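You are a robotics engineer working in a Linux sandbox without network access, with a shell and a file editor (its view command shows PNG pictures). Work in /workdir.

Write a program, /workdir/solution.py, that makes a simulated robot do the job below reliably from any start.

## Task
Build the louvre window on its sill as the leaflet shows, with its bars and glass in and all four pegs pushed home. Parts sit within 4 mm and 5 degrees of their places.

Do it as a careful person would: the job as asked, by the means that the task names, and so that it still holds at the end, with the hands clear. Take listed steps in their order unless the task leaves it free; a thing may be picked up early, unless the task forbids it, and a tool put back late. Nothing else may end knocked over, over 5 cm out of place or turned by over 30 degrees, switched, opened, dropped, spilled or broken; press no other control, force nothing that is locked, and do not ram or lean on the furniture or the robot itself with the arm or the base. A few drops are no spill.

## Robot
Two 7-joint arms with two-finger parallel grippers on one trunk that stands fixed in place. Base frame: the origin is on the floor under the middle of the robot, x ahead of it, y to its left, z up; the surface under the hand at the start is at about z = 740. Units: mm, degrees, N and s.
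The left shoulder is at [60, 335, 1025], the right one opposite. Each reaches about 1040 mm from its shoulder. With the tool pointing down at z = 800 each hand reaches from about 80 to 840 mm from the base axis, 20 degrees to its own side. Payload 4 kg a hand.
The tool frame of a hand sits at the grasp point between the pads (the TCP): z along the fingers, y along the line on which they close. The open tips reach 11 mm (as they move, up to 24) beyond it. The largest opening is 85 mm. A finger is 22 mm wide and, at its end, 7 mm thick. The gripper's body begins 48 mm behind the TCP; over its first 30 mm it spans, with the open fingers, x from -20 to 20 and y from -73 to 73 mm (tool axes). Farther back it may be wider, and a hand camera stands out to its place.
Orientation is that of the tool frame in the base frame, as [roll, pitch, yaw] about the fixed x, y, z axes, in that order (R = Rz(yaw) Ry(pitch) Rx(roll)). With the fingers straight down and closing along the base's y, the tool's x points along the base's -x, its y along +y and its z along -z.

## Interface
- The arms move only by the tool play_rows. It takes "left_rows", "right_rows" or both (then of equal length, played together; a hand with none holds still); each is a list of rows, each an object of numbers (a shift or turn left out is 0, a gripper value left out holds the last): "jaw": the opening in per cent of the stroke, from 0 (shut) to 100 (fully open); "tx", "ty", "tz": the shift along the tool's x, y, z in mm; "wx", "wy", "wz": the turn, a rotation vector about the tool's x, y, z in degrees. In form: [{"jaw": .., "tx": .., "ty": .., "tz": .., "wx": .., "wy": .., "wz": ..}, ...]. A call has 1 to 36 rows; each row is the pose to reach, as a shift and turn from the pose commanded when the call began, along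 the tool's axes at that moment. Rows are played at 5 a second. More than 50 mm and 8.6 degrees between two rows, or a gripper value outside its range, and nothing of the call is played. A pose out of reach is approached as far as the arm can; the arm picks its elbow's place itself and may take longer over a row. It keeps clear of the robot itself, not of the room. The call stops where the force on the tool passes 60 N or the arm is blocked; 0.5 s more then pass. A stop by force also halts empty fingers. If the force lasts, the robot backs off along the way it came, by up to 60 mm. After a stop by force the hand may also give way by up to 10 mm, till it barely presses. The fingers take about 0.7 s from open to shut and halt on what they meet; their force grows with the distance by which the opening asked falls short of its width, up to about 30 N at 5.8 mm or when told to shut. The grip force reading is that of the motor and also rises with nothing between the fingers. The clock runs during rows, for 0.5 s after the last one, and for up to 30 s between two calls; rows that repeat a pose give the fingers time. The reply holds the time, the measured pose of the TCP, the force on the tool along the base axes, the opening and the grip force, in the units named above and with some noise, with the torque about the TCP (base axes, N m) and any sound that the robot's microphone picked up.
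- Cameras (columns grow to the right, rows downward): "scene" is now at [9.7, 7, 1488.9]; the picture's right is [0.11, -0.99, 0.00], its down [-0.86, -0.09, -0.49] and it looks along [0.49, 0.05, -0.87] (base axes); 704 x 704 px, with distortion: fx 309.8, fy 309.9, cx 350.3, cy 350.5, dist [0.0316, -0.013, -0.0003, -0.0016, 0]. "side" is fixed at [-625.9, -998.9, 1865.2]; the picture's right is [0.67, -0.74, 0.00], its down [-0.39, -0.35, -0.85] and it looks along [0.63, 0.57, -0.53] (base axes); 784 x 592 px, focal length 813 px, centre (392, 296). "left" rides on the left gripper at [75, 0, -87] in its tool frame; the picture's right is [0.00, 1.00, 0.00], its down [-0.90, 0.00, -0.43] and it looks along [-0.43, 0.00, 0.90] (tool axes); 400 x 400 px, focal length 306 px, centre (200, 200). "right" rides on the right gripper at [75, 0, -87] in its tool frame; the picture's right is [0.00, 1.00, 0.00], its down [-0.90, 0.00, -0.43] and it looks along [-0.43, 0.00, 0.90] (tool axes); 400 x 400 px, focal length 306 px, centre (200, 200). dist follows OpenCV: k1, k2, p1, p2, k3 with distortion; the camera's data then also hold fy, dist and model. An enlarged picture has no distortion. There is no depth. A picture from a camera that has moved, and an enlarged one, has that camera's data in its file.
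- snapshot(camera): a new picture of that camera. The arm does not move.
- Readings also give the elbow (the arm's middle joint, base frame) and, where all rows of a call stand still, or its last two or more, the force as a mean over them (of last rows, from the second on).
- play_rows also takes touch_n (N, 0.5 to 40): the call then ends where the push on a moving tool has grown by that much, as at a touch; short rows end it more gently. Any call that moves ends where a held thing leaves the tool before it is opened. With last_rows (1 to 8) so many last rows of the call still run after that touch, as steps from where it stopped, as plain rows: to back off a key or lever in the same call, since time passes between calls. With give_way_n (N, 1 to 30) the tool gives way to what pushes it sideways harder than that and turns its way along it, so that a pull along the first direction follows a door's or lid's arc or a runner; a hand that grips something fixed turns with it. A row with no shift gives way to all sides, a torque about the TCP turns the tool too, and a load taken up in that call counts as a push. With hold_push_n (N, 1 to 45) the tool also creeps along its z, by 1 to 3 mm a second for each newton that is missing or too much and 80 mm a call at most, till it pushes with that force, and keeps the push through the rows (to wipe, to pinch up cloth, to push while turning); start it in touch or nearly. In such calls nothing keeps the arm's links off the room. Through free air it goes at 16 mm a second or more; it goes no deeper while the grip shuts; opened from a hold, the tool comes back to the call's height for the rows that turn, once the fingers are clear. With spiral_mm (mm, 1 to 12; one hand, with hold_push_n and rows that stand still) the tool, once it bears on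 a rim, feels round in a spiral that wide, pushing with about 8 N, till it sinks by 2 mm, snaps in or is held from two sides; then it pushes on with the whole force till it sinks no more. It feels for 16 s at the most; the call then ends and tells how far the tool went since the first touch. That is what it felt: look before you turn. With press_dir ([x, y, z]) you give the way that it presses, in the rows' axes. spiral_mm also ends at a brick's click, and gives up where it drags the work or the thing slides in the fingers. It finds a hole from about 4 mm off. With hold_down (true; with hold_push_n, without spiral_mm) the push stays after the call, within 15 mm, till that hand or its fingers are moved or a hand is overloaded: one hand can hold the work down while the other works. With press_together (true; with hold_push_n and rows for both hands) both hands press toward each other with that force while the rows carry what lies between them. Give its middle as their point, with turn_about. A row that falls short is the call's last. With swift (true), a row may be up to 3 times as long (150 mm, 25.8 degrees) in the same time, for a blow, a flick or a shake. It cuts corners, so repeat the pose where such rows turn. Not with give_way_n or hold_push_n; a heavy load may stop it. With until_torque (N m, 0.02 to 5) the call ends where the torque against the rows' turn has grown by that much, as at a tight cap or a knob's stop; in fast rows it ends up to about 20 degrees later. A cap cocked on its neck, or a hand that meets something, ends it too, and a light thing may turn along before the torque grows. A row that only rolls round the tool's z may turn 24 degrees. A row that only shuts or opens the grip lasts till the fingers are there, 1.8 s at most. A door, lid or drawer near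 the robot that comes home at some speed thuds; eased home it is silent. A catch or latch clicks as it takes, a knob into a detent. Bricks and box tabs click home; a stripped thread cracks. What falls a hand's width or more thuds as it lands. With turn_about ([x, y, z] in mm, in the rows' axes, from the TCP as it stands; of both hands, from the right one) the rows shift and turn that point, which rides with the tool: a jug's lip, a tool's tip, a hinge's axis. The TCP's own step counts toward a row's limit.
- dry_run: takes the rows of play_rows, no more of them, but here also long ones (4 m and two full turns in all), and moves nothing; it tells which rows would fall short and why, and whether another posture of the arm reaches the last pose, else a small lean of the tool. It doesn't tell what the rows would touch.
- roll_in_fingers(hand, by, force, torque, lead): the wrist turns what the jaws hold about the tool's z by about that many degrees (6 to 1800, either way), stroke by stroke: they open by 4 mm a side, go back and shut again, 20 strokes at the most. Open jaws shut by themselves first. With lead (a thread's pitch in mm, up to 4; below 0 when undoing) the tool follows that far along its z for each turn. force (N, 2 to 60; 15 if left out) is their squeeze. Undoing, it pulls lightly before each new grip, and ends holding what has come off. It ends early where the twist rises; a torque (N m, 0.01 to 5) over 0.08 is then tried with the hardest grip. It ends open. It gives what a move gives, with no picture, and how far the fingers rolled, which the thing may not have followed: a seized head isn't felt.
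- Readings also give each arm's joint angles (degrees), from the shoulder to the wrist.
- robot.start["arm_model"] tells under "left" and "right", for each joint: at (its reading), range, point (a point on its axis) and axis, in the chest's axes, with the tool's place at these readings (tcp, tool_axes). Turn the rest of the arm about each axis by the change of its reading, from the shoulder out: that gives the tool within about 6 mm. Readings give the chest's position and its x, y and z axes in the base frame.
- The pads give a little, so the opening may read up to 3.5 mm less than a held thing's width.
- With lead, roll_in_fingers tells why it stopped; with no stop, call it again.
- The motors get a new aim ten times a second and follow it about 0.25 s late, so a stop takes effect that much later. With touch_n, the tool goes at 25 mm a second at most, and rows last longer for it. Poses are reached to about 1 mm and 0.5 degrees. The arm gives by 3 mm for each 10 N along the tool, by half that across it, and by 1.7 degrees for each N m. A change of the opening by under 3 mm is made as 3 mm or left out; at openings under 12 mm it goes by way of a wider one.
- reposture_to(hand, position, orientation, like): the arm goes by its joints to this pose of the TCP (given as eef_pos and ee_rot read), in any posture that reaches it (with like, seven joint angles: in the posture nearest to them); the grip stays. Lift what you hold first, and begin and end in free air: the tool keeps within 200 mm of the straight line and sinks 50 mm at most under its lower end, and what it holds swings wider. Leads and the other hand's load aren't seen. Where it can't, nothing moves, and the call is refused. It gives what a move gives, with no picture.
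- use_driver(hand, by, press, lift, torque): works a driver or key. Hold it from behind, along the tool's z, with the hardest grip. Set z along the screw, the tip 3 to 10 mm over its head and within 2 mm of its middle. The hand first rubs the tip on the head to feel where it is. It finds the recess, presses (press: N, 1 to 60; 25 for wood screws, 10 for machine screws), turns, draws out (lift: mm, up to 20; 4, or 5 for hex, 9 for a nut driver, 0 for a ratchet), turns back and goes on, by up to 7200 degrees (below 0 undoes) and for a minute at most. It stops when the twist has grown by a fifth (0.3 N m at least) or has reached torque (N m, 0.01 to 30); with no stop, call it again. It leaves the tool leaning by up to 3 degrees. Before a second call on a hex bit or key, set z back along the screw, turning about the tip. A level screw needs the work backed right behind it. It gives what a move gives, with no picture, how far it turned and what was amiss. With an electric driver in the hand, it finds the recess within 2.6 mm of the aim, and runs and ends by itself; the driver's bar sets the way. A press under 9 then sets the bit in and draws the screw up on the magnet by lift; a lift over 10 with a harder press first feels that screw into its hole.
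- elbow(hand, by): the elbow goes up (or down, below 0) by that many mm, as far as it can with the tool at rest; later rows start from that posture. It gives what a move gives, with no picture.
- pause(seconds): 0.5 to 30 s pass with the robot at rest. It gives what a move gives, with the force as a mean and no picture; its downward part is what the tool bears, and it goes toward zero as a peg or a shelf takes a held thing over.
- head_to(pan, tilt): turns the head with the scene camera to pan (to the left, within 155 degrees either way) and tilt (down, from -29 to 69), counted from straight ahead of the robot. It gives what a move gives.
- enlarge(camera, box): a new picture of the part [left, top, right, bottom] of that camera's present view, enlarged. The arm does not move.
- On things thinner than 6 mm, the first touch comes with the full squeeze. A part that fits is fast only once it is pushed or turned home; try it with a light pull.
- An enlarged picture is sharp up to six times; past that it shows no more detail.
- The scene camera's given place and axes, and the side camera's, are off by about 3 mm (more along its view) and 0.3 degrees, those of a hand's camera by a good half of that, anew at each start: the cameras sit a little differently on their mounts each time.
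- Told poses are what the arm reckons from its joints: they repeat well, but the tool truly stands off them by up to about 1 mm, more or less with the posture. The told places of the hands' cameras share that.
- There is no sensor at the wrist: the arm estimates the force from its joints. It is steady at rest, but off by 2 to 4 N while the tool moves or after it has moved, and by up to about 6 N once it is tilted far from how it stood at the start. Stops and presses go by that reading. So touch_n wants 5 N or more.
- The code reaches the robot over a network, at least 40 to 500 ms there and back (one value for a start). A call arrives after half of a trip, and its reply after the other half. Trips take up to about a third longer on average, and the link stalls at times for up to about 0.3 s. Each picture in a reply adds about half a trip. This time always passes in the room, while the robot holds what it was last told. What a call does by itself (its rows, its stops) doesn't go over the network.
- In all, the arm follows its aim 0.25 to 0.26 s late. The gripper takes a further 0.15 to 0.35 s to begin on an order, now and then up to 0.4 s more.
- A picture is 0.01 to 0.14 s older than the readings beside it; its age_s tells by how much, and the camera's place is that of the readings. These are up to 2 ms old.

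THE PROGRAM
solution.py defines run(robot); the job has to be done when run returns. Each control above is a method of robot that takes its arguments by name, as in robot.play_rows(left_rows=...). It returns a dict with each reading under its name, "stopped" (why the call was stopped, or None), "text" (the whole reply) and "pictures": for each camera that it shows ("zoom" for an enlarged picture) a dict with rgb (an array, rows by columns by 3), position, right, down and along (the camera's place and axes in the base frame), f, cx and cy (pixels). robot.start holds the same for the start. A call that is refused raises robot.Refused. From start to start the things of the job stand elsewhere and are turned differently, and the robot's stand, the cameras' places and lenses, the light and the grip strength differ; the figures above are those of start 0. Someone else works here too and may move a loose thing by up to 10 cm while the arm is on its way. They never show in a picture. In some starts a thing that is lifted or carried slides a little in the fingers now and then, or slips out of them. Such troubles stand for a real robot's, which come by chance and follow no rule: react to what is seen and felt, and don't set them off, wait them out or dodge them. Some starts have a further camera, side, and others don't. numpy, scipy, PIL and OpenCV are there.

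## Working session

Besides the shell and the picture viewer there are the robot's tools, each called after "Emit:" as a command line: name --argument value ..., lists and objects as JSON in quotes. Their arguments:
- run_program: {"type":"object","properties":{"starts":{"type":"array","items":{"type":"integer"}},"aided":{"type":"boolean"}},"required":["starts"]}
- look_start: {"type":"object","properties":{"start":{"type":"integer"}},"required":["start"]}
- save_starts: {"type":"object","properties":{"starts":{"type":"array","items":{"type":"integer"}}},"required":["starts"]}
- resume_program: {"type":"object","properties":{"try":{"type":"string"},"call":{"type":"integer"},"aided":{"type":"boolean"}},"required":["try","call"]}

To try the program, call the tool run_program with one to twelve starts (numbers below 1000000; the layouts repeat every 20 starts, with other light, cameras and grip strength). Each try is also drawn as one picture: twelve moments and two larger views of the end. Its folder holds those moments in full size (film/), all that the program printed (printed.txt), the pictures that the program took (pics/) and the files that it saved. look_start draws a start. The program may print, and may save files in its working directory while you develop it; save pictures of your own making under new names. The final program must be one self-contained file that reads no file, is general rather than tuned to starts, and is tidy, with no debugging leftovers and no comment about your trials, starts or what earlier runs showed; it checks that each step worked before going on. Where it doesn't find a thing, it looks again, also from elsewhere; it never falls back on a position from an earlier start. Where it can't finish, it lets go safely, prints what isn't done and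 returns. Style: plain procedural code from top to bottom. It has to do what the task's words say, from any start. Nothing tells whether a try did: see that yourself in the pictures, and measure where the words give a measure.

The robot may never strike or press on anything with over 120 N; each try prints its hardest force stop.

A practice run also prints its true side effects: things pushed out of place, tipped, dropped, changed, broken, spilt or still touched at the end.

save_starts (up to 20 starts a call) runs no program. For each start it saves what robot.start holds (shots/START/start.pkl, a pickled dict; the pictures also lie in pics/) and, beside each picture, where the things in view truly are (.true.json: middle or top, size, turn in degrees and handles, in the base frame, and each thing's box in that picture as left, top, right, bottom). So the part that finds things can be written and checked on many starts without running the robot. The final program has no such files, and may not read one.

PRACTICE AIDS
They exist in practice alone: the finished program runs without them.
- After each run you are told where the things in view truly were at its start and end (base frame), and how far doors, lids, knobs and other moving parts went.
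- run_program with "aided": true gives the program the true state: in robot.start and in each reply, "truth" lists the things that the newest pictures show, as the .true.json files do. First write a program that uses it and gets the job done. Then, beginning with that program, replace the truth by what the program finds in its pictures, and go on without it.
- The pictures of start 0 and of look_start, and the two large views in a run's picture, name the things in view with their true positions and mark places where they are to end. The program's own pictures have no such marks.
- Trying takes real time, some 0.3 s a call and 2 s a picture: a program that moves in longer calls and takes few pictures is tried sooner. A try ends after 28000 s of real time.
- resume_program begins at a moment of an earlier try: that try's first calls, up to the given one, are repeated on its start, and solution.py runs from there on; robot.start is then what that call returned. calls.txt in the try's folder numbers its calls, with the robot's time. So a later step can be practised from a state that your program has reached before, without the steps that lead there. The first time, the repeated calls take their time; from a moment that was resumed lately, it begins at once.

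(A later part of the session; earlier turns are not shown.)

```bash
cd /workdir; cat dev/40_find.py; sed -n 60,150p dev/70_recover.py; ls; ls tries | tail -30
```

```text
# ---------------------------------------------------------------- finding things

def spot(views, thing, span=(8, 8, 0, 0, 0, 3)):
    """Fits a thing that stands on the table to the views. Tells whether it is there; if not, it keeps its pose."""
    before = thing["pose"]
    there = measure(views, thing, span, ON_TABLE) > 0.55
    note("spot", thing["name"], [v["id"] for v in views], pp(thing["pose"]), fmt(between(before, thing["pose"])), "%.2f" % support(views, thing))  #D
    if not there:
        draw(views, [thing])  #D
        relocate(thing, before)
    return there


def find(thing):
    """Searches the table round a thing with the head's camera and, failing that, with a free hand's."""
    span = (200, 170, 0, 0, 0, 45)
    park()
    region = [corners(thing) + (x, y, 0) for x in (-span[0], span[0]) for y in (-span[1], span[1])]
    if spot([look("scene", np.vstack(region))], thing, span):
        spot([look("scene", corners(thing), 30)], thing)
        return
    x, y = thing["pose"][:2, 3]
    hand = "left" if y > 0 else "right"
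    for ahead in () if laden(hand) else (0, -100, 100):
        travel(hand, shift(x + ahead - 100, y, 1170) @ pointing(0, 15 * SIDE[hand]))
        if spot([look(hand)], thing, span):
            return
    raise Trouble("cannot find the " + thing["name"])


def survey():
    """Finds the sill, the rail and the holders of the other parts, each on its side of the table."""
    sill = new_part("sill", beam_model(124, 370, 40, FRAME_X, (18.8, 28.8), 5.25, -15), shift(550, 30, TABLE + 40))
    rail = new_part("head rail", beam_model(58, 350, 32, 0, (19.6, 29.6), 6.4, -16), shift(450, 30, TABLE + 32))
    rack = new_part("bar rack", block_model(220, 80, 40), shift(520, -220, TABLE + 40))
    block = new_part("peg block", block_model(55, 128, 37), shift(520, -340, TABLE + 37))
    stand = new_part("jamb stand", block_model(220, 80, 40), shift(520, 300, TABLE + 40))
    crate = new_part("rack of glass", model([]), shift(550, 450, TABLE + 10))
    job.update(sill=sill, rail=rail, rack=rack, block=block, stand=stand)
    job["bars"] = [new_part("bar", bar_model(), shift(42 * k, 0, -32), rack) for k in range(-2, 3)]
    job["jambs"] = [new_part("jamb", jamb_model(side), shift(-60 * side), stand) for side in (-1, 1)]
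    job["blades"] = [new_part("glass blade", blade_model(), shift(0, y) @ turn("z", 90), crate) for y in (-36, 0, 36)]
    job["pegs"] = [new_part("peg", peg_model(), shift(-27.5, y, -14), block) for y in (-48, -16, 16, 48)]
    things = [sill, rail, rack, block, stand]
    for thing in things:
        find(thing)
    calibrate(things)
    find(crate)


def calibrate(things):
    """Fits the cameras' mounts, so that all their views agree on the things on the table."""
    sill, rail = things[:2]
    for _ in range(3):
        close = []
        middle = (sill["pose"][:3, 3] + rail["pose"][:3, 3]) / 2
        for hand, side in (("right", -1), ("left", 1)):
            close.append(look(hand))
            for yaw, back, aside, lean in ((-15, 30, 80, 0), (15, 120, 0, 15), (75, 40, 30, 0)):
                move(hand, shift(middle[0] - back, middle[1] + side * aside, CLEAR) @ turn("z", side * yaw) @ pointing(lean))
                close.append(look(hand))
            park()
        far = [look("scene", np.vstack([corners(thing) for thing in group]), 30) for group in (things[:2], things[2:4], things[4:])]
        if fit_mounts(close, far, things):
            return
        for camera in ("scene",) + HANDS:
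            job[camera]["mount"] = np.eye(4)
        for thing in things:
            find(thing)
    raise Trouble("the cameras do not agree on where the things are")


def fit_to_fingers(views):
    """Shifts a hand's camera on its mount until it shows the open fingers where they are."""
    hand, found = views[0]["camera"], []
    fingers, told = {"model": fingers_model(), "pose": np.eye(4)}, job[hand]["on_tool"]
    for x, z in itertools.product((0, -2.5, 2.5), repeat=2):
        own = [{**view, "told": told, "pose": told @ job[hand]["mount"] @ shift(x, 0, z), "arms": []} for view in views]
        mount = fit(own, [(fingers, np.zeros(6))], 2.5, {hand: (3, 3, 3, 0, 0, 0)})[hand]
        found.append((support(own, fingers), mount))
        if found[-1][0] > 0.96:
            break
    job[hand]["mount"] = max(found, key=lambda result: result[0])[1]
    for view in views:
        view["pose"] = view["told"] @ job[hand]["mount"]


def fit_mounts(close, far, things):
    """Places the things by the hands' views, and the head's camera by the things. Tells whether the views then agree."""
    free = [(thing, ON_TABLE) for thing in things]
    for thing in things:
        search(close, thing, (25, 25, 0, 0, 0, 2))
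    for reach in (5.0, 3.0, 2.0):
        for views in (close[:4], close[4:]):
            fit_to_fingers(views)
        for hand, mount in fit(close, free, reach, {hand: (0, 0, 0, 0.3, 0.3, 0.3) for hand in HANDS}).items():
            job[hand]["mount"] = mount
    align(far[0], things[0], (25, 25, 0, 0, 0, 2))
    for view in far:
        view["pose"] = far[0]["pose"]
    for reach in (5.0, 2.0):
        mounts = fit(close + far, free, reach, {"scene": (3, 3, 6, 0.3, 0.3, 0.3)})
    agreement = [support(views, thing) for views in (close[:4], close[4:], far) for thing in things[:2]]
    job["scene"]["mount"] = mounts["scene"]
    for camera in ("scene",) + HANDS: note("mount", camera, pp(job[camera]["mount"]))  #D
    for thing in things: note(thing["name"], pp(thing["pose"]), fmt([support([v], thing) for v in close + far], 2))  #D
    note("agreement", fmt(agreement, 2))  #D
    return min(agreement) > 0.6


def window_corners():
    """The corners of the room that the window and its pegs take up."""
    return apply(job["sill"]["pose"], [(x, y, z) for x, z in ((62, 0), (-122, -40), (FRAME_X, 245)) for y in (-185, 185)])


def view_window():
    """A picture of the window with the arms out of the way; the sill and a head rail on it are fitted to it."""
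    sill, rail = job["sill"], job["rail"]
    for _ in range(2):
        park()
        views = [look("scene", window_corners(), 20)]
        if spot(views, sill):
            if rail["home"]:
                measure(views, rail, (4, 4, 2, 1, 1, 1), (2, 2, 0.3, 0.3, 0.3, 0.5))
            return views
        find(sill)
    raise Trouble("cannot see the sill")


def seat_of(part):
    """Where a part belongs, on the sill or the head rail as that stands now."""
    return part["beam"]["pose"] @ part["seat"]


def inspect(views, part):
    """Looks for a part in its seat, where it then counts as held by the sill. Tells whether it is home."""
    before, found = part["pose"], []
    for out, play in IN_SEAT[part["name"]]:
        part["pose"] = seat_of(part) @ shift(-out)
        found.append((measure_about(views, part, seat_of(part), play, np.array(play) / 2 + 0.3), part["pose"]))
        if found[-1][0] > 0.95:
            break
    seen, part["pose"] = max(found, key=lambda result: result[0])
    off = between(seat_of(part), part["pose"])
    note("inspect", part["name"], views[0]["id"], fmt(off), fmt([f[0] for f in found], 2), part["name"] == "bar" or "%.2f" % coloured(views[0], part)); draw(views, [job["sill"], part])  #D
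    faint = part["name"] in ("peg", "glass blade")
    needed = {"peg": 0.8, "bar": 0.92 if norm((part["pose"] - before)[:3, 3]) > 15 else 0.6}.get(part["name"], 0.6)
    if seen > needed and (not faint or coloured(views[0], part) > 0.55):
        part.update(holder=job["sill"], astray=False, home=max(abs(off[0]), abs(off[1]) - 1, off[2]) < 2.5 and not part.get("loose"))
    else:
        part.update(holder=None, astray=True, home=False, pose=before)
    return part["home"]


def find_rail():
    """Finds the head rail where it lies flat, on the table or on the stand of the jambs."""
    rail = job["rail"]
    pose, rail["astray"] = level(rail["pose"]), True
    for top in sorted((TABLE + 32, TABLE + 72), key=lambda z: abs(z - pose[2, 3])):
        rail["pose"] = raised(pose, top - pose[2, 3])
        if attempt(find, rail):
            rail["astray"] = False
            return
    raise Trouble("the head rail does not lie flat where it was left")
    foot = twists[:, 2] - np.abs(turns.as_matrix()[:, 2]) @ half - TABLE
    return rating * (foot > -4) * np.where(foot < 50, 1, 0.85) * ~inside(twists[:, :3], solids_but(part), 1)


def hunt(views, part, point, reach):
    """Gives the pose of the part's core that suits the views best, in any attitude and up to reach mm beside the point."""
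    _, half, tint = CORES[part["name"]]
    random = job["random"]
    points = np.c_[point[:2] + random.uniform(-reach, reach, (400000, 2)), TABLE + 290 * random.random(400000) ** 2]
    points = points[~inside(points, solids_but(part), 1)]
    merit = sum(sample(likeness(view, tint), np.resize(project(view, points), (400, 1000, 2))).ravel()[:len(points)] for view in views)
    points = points[np.argsort(random.random(len(points)) * len(views) / 2 - merit)[:6000]]
    angles = random.uniform(-180, 180, (180000, 3))
    angles[::2, :2] = np.round(angles[::2, :2] / 90) * 90
    twists = np.c_[np.repeat(points, 30, axis=0), Rotation.from_euler("xyz", angles, degrees=True).as_rotvec(degrees=True)]
    for grain, kept in ((12, 2000), (9, 1000), (6, 500), (4, 300), (3, 200), (2, 100), (1.5, 100), (1.5, 1)):
        grain = min(grain, half[0] / 7)
        rating = np.concatenate([rate_cores(views, part, twists[i:i + 4000], grain) for i in range(0, len(twists), 4000)])
        best = np.repeat(twists[np.argsort(-rating)[:kept]], 25, axis=0)
        jitter = random.normal(0, grain / 2, best.shape) * random.exponential(1, (len(best), 1)) * (np.arange(len(best)) % 25 > 0)[:, None]
        turns = Rotation.from_rotvec(best[:, 3:], degrees=True)
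        twists = np.c_[best[:, :3] + turns.apply(jitter[:, :3] * (2, 1, 1)),
                       (turns * Rotation.from_rotvec(jitter[:, 3:] / (half[1:].max(), half[0], half[0]))).as_rotvec(degrees=True)]
    note("hunt", [v["id"] for v in views], pp(from_twist(best[0])), "%.2f" % (rating.max() / len(views)))  #D
    return from_twist(best[0])


def recognise(views, part, poses):
    """Fits a part whose core has about one of the poses, whichever way round it lies. Tells whether it is seen there."""
    core, half, _ = CORES[part["name"]]
    found = []
    for pose in poses:
        for flip in HALF_TURNS[:2 if half[1] == half[2] else 4]:
            part["pose"] = pose @ flip @ inverse(core)
            measure_about(views, part, pose, (16, 3, 3, 6, 2, 2), (8, 4, 4, 8, 4, 4))
            free = ~inside(apply(part["pose"] @ core, 0.7 * half * CUBE), solids_but(part))
            found.append((free.mean() * np.mean(sorted(support([view], part) for view in views)[1:]), part["pose"]))
    seen, part["pose"] = max(found, key=lambda result: result[0])
    note("recognise", pp(part["pose"] @ core), fmt([f[0] for f in found], 2), fmt([support([v], part) for v in views], 2)); draw(views, [part])  #D
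    return seen > (0.66 if part["model"]["tint"] == "wood" else 0.78)


def look_round(point, radius):
    """Views of a place on the table, from the head and from three sides with the nearer hand."""
    park()
    views = [look("scene", point, radius)]
    hand = free_hands(point[1])[0]
    for ahead, aside, spin in ((0, 110, 0), (110, 0, 90), (-100, 0, 90)):
        x, y = np.clip(point[:2] + (ahead, aside * SIDE[hand]), (300, -600), (680, 600))
        spin += max(np.degrees(np.arctan2(abs(y) - SHOULDER["left"][1], x)), 0) * 1.3
        travel(hand, aloft(hand, shift(x, y) @ pointing(0, spin * SIDE[hand]), CLEAR + 20), opening=85)
        views.append(look(hand, point, radius))
    return views


def locate(part):
    """Finds a part that lies about, searching ever farther from where it was lost. Gives the views that show it."""
    core, half, _ = CORES[part["name"]]
    last = part["pose"]
    for aside, reach in [(0, 80)] * (part["name"] == "peg") + [(0, 220), (0, 400), (250, 300), (-250, 300)]:
        point = np.r_[(last @ core)[:2, 3] + (0, aside), TABLE + 40]
        views = [unexplained(view, part) for view in look_round(point, reach)]
        point = hunt(views, part, point, reach)[:3, 3]
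        for _ in range(2):
            views = look_round(point, half[0] + 40)
            poses = [hunt(shown, part, point, half[0] / 2 + 10) for shown in ([unexplained(view, part) for view in views], views)]
            if recognise(views, part, poses):
                return views
            point = (part["pose"] @ core)[:3, 3]
    part["pose"] = last
    raise Lost("cannot find the " + part["name"])


def usual_grips(part):
    """The grips by which a part can be fitted. Each comes with the turn of the part into itself that makes it the usual one."""
    core, (_, usual, width) = CORES[part["name"]][0], GRIPS[part["name"]]
    rolls = range(0, 360, 15) if part["model"]["rounds"] else [0]
    flips = HALF_TURNS[:{"bar": 2, "head rail": 2, "glass blade": 4}.get(part["name"], 1)]
    turns = [core @ turn("x", roll) @ flip @ inverse(core) for roll in rolls for flip in flips]
    return [{"tool": same @ raised(usual, higher), "width": width, "cost": higher, "turn": same} for same in turns for higher in (0, 6)]


def grips_on(part, hand):
    """The ways in which a hand may take a part, with their costs: as it is held for fitting, or anywhere round its core."""
    core, half, _ = CORES[part["name"]]
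    fitter = hand == GRIPS[part["name"]][0]
    grips = usual_grips(part) if fitter else []
    rolls = range(0, 360, 12 if part["model"]["rounds"] else 90)
    places = np.linspace(-1, 1, 15) * (112 if part["name"] == "bar" else min(63, 0.7 * half[0]))
    for roll, along, depth, lean, spin in itertools.product(rolls, places, (28, 20, 14, 9, 7.5, 4), (0, -20, 20), (0, 180)):
        across, deep = half[1:] if roll % 180 == 0 else half[:0:-1]
__pycache__
bak
bak10
bak11
bak2
bak3
bak4
bak5
bak6
bak7
bak8
bak9
build.sh
dev
ff.sh
lg.sh
mont.py
mv.py
pics
pr.py
prof.py
rl.sh
runs
sh.py
shots
sm.sh
solution.py
start0
sub.pyls: cannot access 'tries': No such file or directory
```

```bash
cd /workdir; ls runs | tail -30; ls runs/089_start153 ; cat runs/089_start153/printed.txt; wc -l runs/089_start153/calls.txt; cat mv.py; cat sh.py; cat sm.sh; cat ff.sh
```

```text
082_start120
083_start126
084_start126
085_start126
086_start126
087_start126
088_start140
088_start142
088_start143
088_start144
088_start145
088_start146
088_start148
088_start149
088_start150
088_start152
088_start154
088_start161
089_start147
089_start151
089_start153
089_start155
089_start156
089_start157
089_start158
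089_start159
089_start160
089_start170
089_start174
089_start181
calls.txt
film
film.png
pics
printed.txt
solution.py
Trouble: cannot get hold of the peg.
Trouble: cannot get hold of the peg.
Trouble: cannot get hold of the peg.
Trouble: cannot get hold of the peg.
Trouble: cannot get hold of the peg.
Trouble: cannot get hold of the peg.
Stopping, as cannot find the peg.
Not in place: head rail, glass blade, glass blade, glass blade, peg, peg, peg.
706 runs/089_start153/calls.txt
import re,glob,sys,numpy as np
for f in sorted(glob.glob('/workdir/runs/0[6-9]*_start*/log.txt')):
    last=None; phase=''
    for l in open(f):
        m=re.match(r'(\d+) ==== SAVE (\S+)',l)
        if m and not m[2].startswith('trouble'): phase=m[2]
        m=re.match(r'(\d+) spot sill \S+ \[(\S+) (\S+) \S+\]\[\S+ \S+ (\S+)\].* (\S+)$',l)
        if m and float(m[5])>.6 and phase:
            p=np.array([float(m[i]) for i in(2,3,4)])
            if last is not None and (np.hypot(*(p-last)[:2])>4 or abs(p-last)[2]>1.3): print(f.split('/')[3],phase,m[1],(p-last).round(1),'x=%d'%last[0])
            last=p
import cv2,numpy as np,sys
run,ids=sys.argv[1],sys.argv[2].split(','); size=int(sys.argv[3]) if len(sys.argv)>3 else 380; cols=min(4,len(ids))
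ims=[cv2.putText(cv2.resize(cv2.imread('/workdir/runs/%s/pics/%03d_zoom.png'%(run,int(i))),(size,size),interpolation=cv2.INTER_AREA),i,(5,20),0,.7,(0,255,255),2) for i in ids]
ims+=[ims[0]*0]*(-len(ims)%cols)
cv2.imwrite('/tmp/a.png',np.vstack([np.hstack(ims[i:i+cols]) for i in range(0,len(ims),cols)]))
#!/bin/bash
# sm.sh run: short summary of each start of a run
for d in /workdir/runs/$1*; do echo "== $(basename $d)"; grep -E "^[0-9]+ +(LEANS|DROP|TROUBLE|GAVE|WIDTH|SHORT|STRAIN|DRY|> .*(limit|blocked|heard))|inspect (peg|glass|head|jamb)" $d/log.txt | cut -c1-${2:-130} | grep -v "${3:-@@@}"; done
#!/bin/bash
# ff.sh run from to [width]
awk -v a=$2 -v b=$3 '$1+0>=a && $1+0<=b' /workdir/runs/$1/log.txt | grep -v '^left\|^right\|^chest\|^head' | grep -v "> play_rows ('l'.*('r'.*) $" | cut -c1-${4:-150}
```

```bash
cd /workdir; python mv.py; sed -n 1,706p runs/089_start153/calls.txt | awk 'NR>=330 && NR<=520' | cut -c1-150 | head -120
```

```text
071_start101 peg1_0 233 [-14.6   6.5  -2.7] x=601
071_start101 peg2_0 315 [-32.6   7.3  11.4] x=587
071_start106 peg1_1 256 [-5.   1.7 -2.7] x=593
078_start111 peg3_0 570 [-33.4  13.5  12.4] x=600
078_start111 peg3_1 587 [-27.    7.5   9.5] x=567
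078_start111 peg3_2 604 [-27.9   2.1   9.5] x=540
078_start111 peg3_3 621 [-30.2  -2.1  10.7] x=512
078_start111 peg3_4 638 [-28.6  -7.8  11.2] x=482
078_start111 peg3_5 655 [-29.2 -15.   11.7] x=454
078_start111 peg3_6 672 [-26.4 -19.6  12.2] x=424
078_start111 peg3_7 695 [-25.1 -25.8  13.2] x=397
078_start111 peg3_8 712 [-18.6 -29.4  12.8] x=372
078_start121 peg1_0 237 [-33.2   1.9  -4.4] x=601
080_start120 peg2_1 352 [-12.2 -73.5   2.4] x=535
080_start126 peg1_1 262 [-3.6  5.6 -1.4] x=593
080_start126 peg2_0 337 [-28.8   4.6  11.6] x=590
080_start141 peg1_0 256 [-12.5   6.9   2.2] x=602
330 610.7 s play_rows
331 612.3 s play_rows
332 613.7 s play_rows
333 616.3 s play_rows
334 622.3 s play_rows
335 625.1 s reposture_to
336 629.9 s play_rows
337 630.1 s enlarge
338 630.9 s enlarge
339 632.0 s enlarge
340 632.8 s enlarge
341 634.3 s enlarge
342 635.7 s enlarge
343 637.0 s enlarge
344 641.8 s play_rows
345 642.1 s enlarge
346 644.2 s play_rows
347 647.4 s play_rows
348 649.2 s play_rows
349 650.8 s play_rows
350 653.4 s play_rows
351 654.5 s play_rows
352 654.8 s enlarge
353 656.7 s play_rows
354 659.9 s play_rows
355 661.6 s play_rows
356 663.4 s play_rows
357 665.7 s play_rows
358 666.9 s play_rows
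359 667.2 s enlarge
360 669.0 s play_rows
361 672.0 s play_rows
362 673.6 s play_rows
363 675.6 s play_rows
364 678.1 s play_rows
365 679.3 s play_rows
366 679.6 s enlarge
367 681.8 s play_rows
368 684.9 s play_rows
369 686.5 s play_rows
370 688.3 s play_rows
371 690.7 s play_rows
372 695.1 s play_rows
373 695.4 s enlarge
374 696.6 s enlarge
375 700.2 s play_rows
376 700.5 s enlarge
377 705.0 s play_rows
378 705.3 s enlarge
379 708.2 s play_rows
380 708.5 s enlarge
381 714.5 s play_rows
382 714.8 s enlarge
383 716.1 s enlarge
384 716.8 s enlarge
385 718.1 s enlarge
386 718.8 s enlarge
387 720.1 s enlarge
388 720.9 s enlarge
389 723.8 s play_rows
390 724.1 s enlarge
391 728.7 s play_rows
392 729.0 s enlarge
393 731.9 s play_rows
394 732.2 s enlarge
395 747.0 s play_rows
396 747.3 s enlarge
397 750.3 s play_rows
398 750.6 s enlarge
399 755.1 s play_rows
400 755.4 s enlarge
401 758.4 s play_rows
402 758.7 s enlarge
403 788.1 s play_rows
404 788.4 s enlarge
405 791.3 s play_rows
406 791.6 s enlarge
407 796.2 s play_rows
408 796.5 s enlarge
409 799.4 s play_rows
410 799.7 s enlarge
411 827.1 s play_rows
412 827.4 s enlarge
413 830.4 s play_rows
414 830.7 s enlarge
415 835.2 s play_rows
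416 835.5 s enlarge
417 838.4 s play_rows
418 838.7 s enlarge
419 854.6 s play_rows
420 854.9 s enlarge
421 857.8 s play_rows
422 858.1 s enlarge
423 862.7 s play_rows
424 863.0 s enlarge
425 865.9 s play_rows
426 866.2 s enlarge
427 895.0 s play_rows
428 897.9 s dry_run
429 904.3 s play_rows
430 904.6 s enlarge
431 906.3 s play_rows
432 907.5 s play_rows
433 908.6 s play_rows
434 912.2 s play_rows
435 914.0 s play_rows
436 916.0 s play_rows
437 917.8 s play_rows
438 923.4 s play_rows
439 923.6 s enlarge
440 925.0 s enlarge
441 926.4 s enlarge
442 927.6 s enlarge
443 933.5 s play_rows
444 933.8 s enlarge
445 935.6 s play_rows
446 938.8 s play_rows
447 940.4 s play_rows
448 942.0 s play_rows
449 944.2 s play_rows
```

```bash
cd /workdir; ./ff.sh 080_start126 296 338 230 | grep -v "enlarge" | tail -60; ls runs | sed -n '/08[1-7]/p'
```

```text
298 spot sill [298] [590.0 42.7 780.0][-0.00 0.00 -4.39] [0.5 0.0 0.0 0.0 0.0 -0.2] 0.99
298 inspect peg 298 [0.6 0.6 0.1 -0.0 0.0 -0.4] [0.97] 1.00
299 spot bar rack [299] [538.0 -207.9 780.0][-0.00 0.00 1.12] [-0.0 0.0 0.0 -0.0 0.0 -0.0] 0.96
300 spot bar rack [300] [538.0 -208.0 780.0][-0.00 0.00 1.12] [0.0 -0.0 0.0 0.0 0.0 0.0] 1.00
301 spot peg block [301] [544.8 -350.4 777.0][-0.00 -0.00 -5.61] [-0.5 -1.3 -0.0 -0.0 -0.0 -0.3] 0.93
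302 spot peg block [302] [544.9 -350.4 777.0][-0.00 -0.00 -5.60] [0.1 0.1 -0.0 0.0 0.0 0.0] 0.99
302 ==== SAVE peg2_0 call 302
303 spot head rail [303] [371.1 34.4 772.0][-0.00 -0.00 -1.71] [0.0 -0.1 -0.0 -0.0 -0.0 -0.0] 1.00
304 spot head rail [304] [371.1 34.5 772.0][-0.00 -0.00 -1.71] [-0.0 0.1 -0.0 0.0 -0.0 0.0] 1.00
306 spot peg block [306] [546.1 -349.1 777.0][-0.00 -0.00 -5.42] [1.0 1.4 -0.0 -0.0 0.0 0.2] 0.98
308 grip peg [3.0 0.8 0.0] [-27.4, 41.2, -33.4, 121.2, 71.6, 22.9, 110.8]
309 aside [0.0 0.0 0.0] roll 0
312 check 312 0.89 334 0.99
315 check 315 0.82 220 0.98
318 backed [13.8 -1.9 -2.5] [2.6 -0.7 0.1] [11.6, 72.2, -42.3, 48.3, 17.7, 55.9, 62.1] [453.0, 257.0, 1157.1]
321 sight [320, 321] [-0.4 -0.3 -0.1 0.1 0.1 0.3] held [1.00] [1.00 0.00] anchors [1.00 0.99] ['[-0.4 -1.1 -0.6]', '[-0.0 0.0 -0.0]']
324 lined [-1.09 -0.41 0.03] [-0.21 0.22 0.03] [13.6, 44.5, -37.6, 114.8, 68.9, 38.1, 75.4]
324 in [-14.06 -0.52 0.22 -0.21 0.22 0.03] [-5.3 -0.5 -0.3]
325    > play_rows ('r', '[448.3 -84.7 777.5]', '[0.2 2.1 -0.8]', 14.3) stopped in row 8 (right hand): TOUCH
326 in [-6.85 0.33 1.89 -0.11 0.02 0.25] [-0.7 1.6 -1.0]
330 sight [329, 330] [0.2 1.0 -0.4 0.0 0.1 0.3] held [1.00] [1.00 0.00] anchors [0.50 0.46] ['[-0.0 0.0 -0.1]', '[2.2 -1.4 1.6]']
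330 TROUBLE the peg or its place is not to be seen where it should be
330 time_s: 564.3
330 ==== SAVE trouble330 call 330
336 spot sill [336] [581.4 36.4 780.0][-0.00 0.00 -2.74] [-8.1 -6.9 -0.0 -0.0 0.0 1.7] 0.41
337 spot sill [337] [561.2 47.3 780.0][0.00 0.00 7.21] [-29.1 2.4 0.0 -0.0 0.0 11.6] 0.92
338 spot sill [338] [561.2 47.3 780.0][0.00 0.00 7.21] [0.1 0.0 0.0 -0.0 0.0 0.0] 0.97
081_start120
082_start120
083_start126
084_start126
085_start126
086_start126
087_start126
```

```bash
cd /workdir; diff runs/087_start126/solution.py runs/088_start140/solution.py | head -80; grep -v "> " runs/087_start126/log.txt | cut -c1-170 | head -50
```

```text
44c44,45
<            "peg": [(0, (4, 1.5, 1, 0, 0, 4))] + [(out, (4, 2.5, 1, 0, 0, 10)) for out in range(42, 0, -7)],
---
>            "peg": [(0, (4, 1.5, 1, 0, 0, 4))] + [(out, (4, 2.5, 1, 0, 0, 10)) for out in range(42, 0, -7)]
>                   + [(46, (4, 2.5, 1, 0, 6, 25))],
812a814,828
> def set_elbow_out(hand):
>     """Gives a parked arm its usual posture. With a peg in the fingers, there is a way only while the elbow is over the shoulder."""
>     places = [parking(hand)]
>     note("reposture", hand, job["last"][hand + "_joint angles"], job["last"][hand + "_elbow"])  #D
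>     if contents(job[hand]):
>         places.insert(0, shift(-88) @ parking(hand))
>         follow(hand, path(tool_pose(hand), places[:1], 40.0))
>     try:
>         for place in places:
>             call("reposture_to", hand=hand, position=place[:3, 3].tolist(), orientation=[180.0, 0.0, SIDE[hand] * -150.0], like=PARKED)
>     except job["robot"].Refused as refusal:
>         print("The %s arm keeps its posture: %s" % (hand, refusal))
>     note("    ->", job["last"][hand + "_joint angles"], job["last"][hand + "_elbow"], pp(tool_pose(hand)))  #D
> 
> 
815,818c831
<     for hand, side in SIDE.items():
<         if laden(hand):
<             continue
<         goal = parking(hand)
---
>     for hand in itertools.filterfalse(laden, HANDS):
820,821c833,834
<             if norm(between(tool_pose(hand), goal)) > 10:
<                 travel(hand, goal)
---
>             if norm(between(tool_pose(hand), parking(hand))) > 10:
>                 travel(hand, parking(hand))
826,831c839
<             note("reposture", hand, job["last"][hand + "_joint angles"], job["last"][hand + "_elbow"])  #D
<             try:
<                 call("reposture_to", hand=hand, position=goal[:3, 3].tolist(), orientation=[180.0, 0.0, side * -150.0], like=PARKED)
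<             except job["robot"].Refused as refusal:
<                 print("The %s arm keeps its posture: %s" % (hand, refusal))
<             note("    ->", job["last"][hand + "_joint angles"], job["last"][hand + "_elbow"], pp(tool_pose(hand)))  #D
---
>             set_elbow_out(hand)
1264a1273,1277
>     views = [look("scene", corners(stand), 20), look(hand)]
>     note("stand", [v["id"] for v in views], [len(outline(v, stand)) for v in views], fmt([support([v], stand) for v in views], 2)); draw(views, [stand])  #D
>     if low and measure(views, stand, (8, 8, 0, 0, 0, 3), ON_TABLE) < 0.35:
>         raise Trouble("the stand of the jambs is not where it was")
>     note("stand after", fmt([support([v], stand) for v in views], 2))  #D
1350,1352c1363,1369
< def rolled(hand, axis, tool, liked=0):
<     """The turn about a peg's axis that lets the arm reach a tool pose, which is given in the peg's frame."""
<     return turn("x", min(ROLLS, key=lambda roll: strain(hand, axis @ turn("x", roll) @ tool) + abs(roll - liked) / 100))
---
> def rolled(hand, axis, tool, liked, rolls=ROLLS):
>     """The turn about a peg's axis that lets the arm reach a tool pose, given in the peg's frame, with its wrist clear of the other arm."""
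>     def cost(roll):
>         pose = axis @ turn("x", roll) @ tool
>         across = -SIDE[hand] * apply(pose, (0, 0, -WRIST))[1]
>         return strain(hand, pose) + max(across - 175, 0) + abs(roll - liked) / 100
>     return turn("x", min(rolls, key=cost))
1394a1412,1419
> def line_up_peg(peg, roll):
>     """Draws the held peg back until only its tip is in the hole, and sets it straight, at that roll."""
>     hand, mouth, tip = "right", seat_of(peg) @ shift(3 - PEG_SHAFT), (PEG_SHAFT, 0, 0)
>     move(hand, shift(*apply(mouth, tip) - apply(peg["pose"], tip)) @ tool_pose(hand), stride=3.0)
>     settle(hand, tool_for(hand, mouth @ turn("x", roll)), apply(inverse(tool_pose(hand)) @ peg["pose"], tip))
>     note("rolled", roll, fmt(between(seat_of(peg), peg["pose"])), fmt(job["last"]["right_force"]), job["last"]["right_joint angles"])  #D
> 
> 
1400,1401d1424
<     hand, seat = "right", seat_of(peg)
<     mouth = seat @ shift(3 - PEG_SHAFT)
1403c1426
<         if np.isfinite(press(seat[:3, 0], 0, 18)):
---
>         if np.isfinite(press(seat_of(peg)[:3, 0], 0, 18)):
1406,1408c1429
<             move(hand, shift(*(mouth - peg["pose"])[:3, 3]) @ tool_pose(hand), stride=3.0)
<             settle(hand, tool_for(hand, mouth @ turn("x", roll)), apply(inverse(tool_pose(hand)) @ peg["pose"], (PEG_SHAFT, 0, 0)))
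1 spot sill [1] [589.9 42.7 780.0][-0.00 0.00 -4.39] [-0.1 -0.0 0.0 0.0 0.0 0.0] 0.94
2 spot sill [2] [590.0 42.8 780.0][-0.00 0.00 -4.39] [0.1 0.0 -0.0 0.0 0.0 0.0] 0.99
11 spot sill [11] [574.5 46.3 780.0][-0.00 0.00 0.27] [-15.7 2.4 0.0 -0.0 0.0 4.7] 0.94
12 spot sill [12] [574.6 46.3 780.0][-0.00 0.00 0.27] [0.1 -0.0 0.0 -0.0 0.0 0.0] 0.98
25 spot sill [25] [572.6 46.0 780.0][-0.00 0.00 -0.63] [-1.9 -0.3 0.0 -0.0 -0.0 -0.9] 0.90
26 spot sill [26] [572.8 46.1 780.0][-0.00 0.00 -0.63] [0.1 0.1 0.0 0.0 0.0 -0.0] 0.97
39 spot sill [39] [570.0 45.6 780.0][-0.00 0.00 -1.83] [-2.8 -0.6 0.0 0.0 0.0 -1.2] 0.92
40 spot sill [40] [570.2 45.8 780.0][-0.00 0.00 -1.83] [0.2 0.1 0.0 -0.0 0.0 0.0] 0.96
53 spot sill [53] [567.9 45.6 780.0][-0.00 0.00 -2.81] [-2.3 -0.2 0.0 -0.0 0.0 -1.0] 0.93
54 spot sill [54] [568.1 45.6 780.0][-0.00 0.00 -2.79] [0.2 -0.0 0.0 0.0 0.0 0.0] 0.99
67 spot sill [67] [565.0 45.4 780.0][-0.00 0.00 -4.20] [-3.0 -0.4 0.0 0.0 -0.0 -1.4] 0.93
68 spot sill [68] [565.1 45.4 780.0][-0.00 0.00 -4.21] [0.1 0.1 0.0 -0.0 0.0 -0.0] 0.99
81 spot sill [81] [562.8 45.2 780.0][-0.00 0.00 -5.29] [-2.3 -0.4 0.0 0.0 0.0 -1.1] 0.93
82 spot sill [82] [562.9 45.3 780.0][-0.00 0.00 -5.28] [0.1 0.1 0.0 0.0 0.0 0.0] 0.99
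95 spot sill [95] [560.0 45.1 780.0][-0.00 0.00 -6.57] [-2.9 -0.5 0.0 0.0 0.0 -1.3] 0.95
96 spot sill [96] [560.1 45.2 780.0][-0.00 0.00 -6.57] [0.1 0.1 0.0 0.0 0.0 -0.0] 0.99
```

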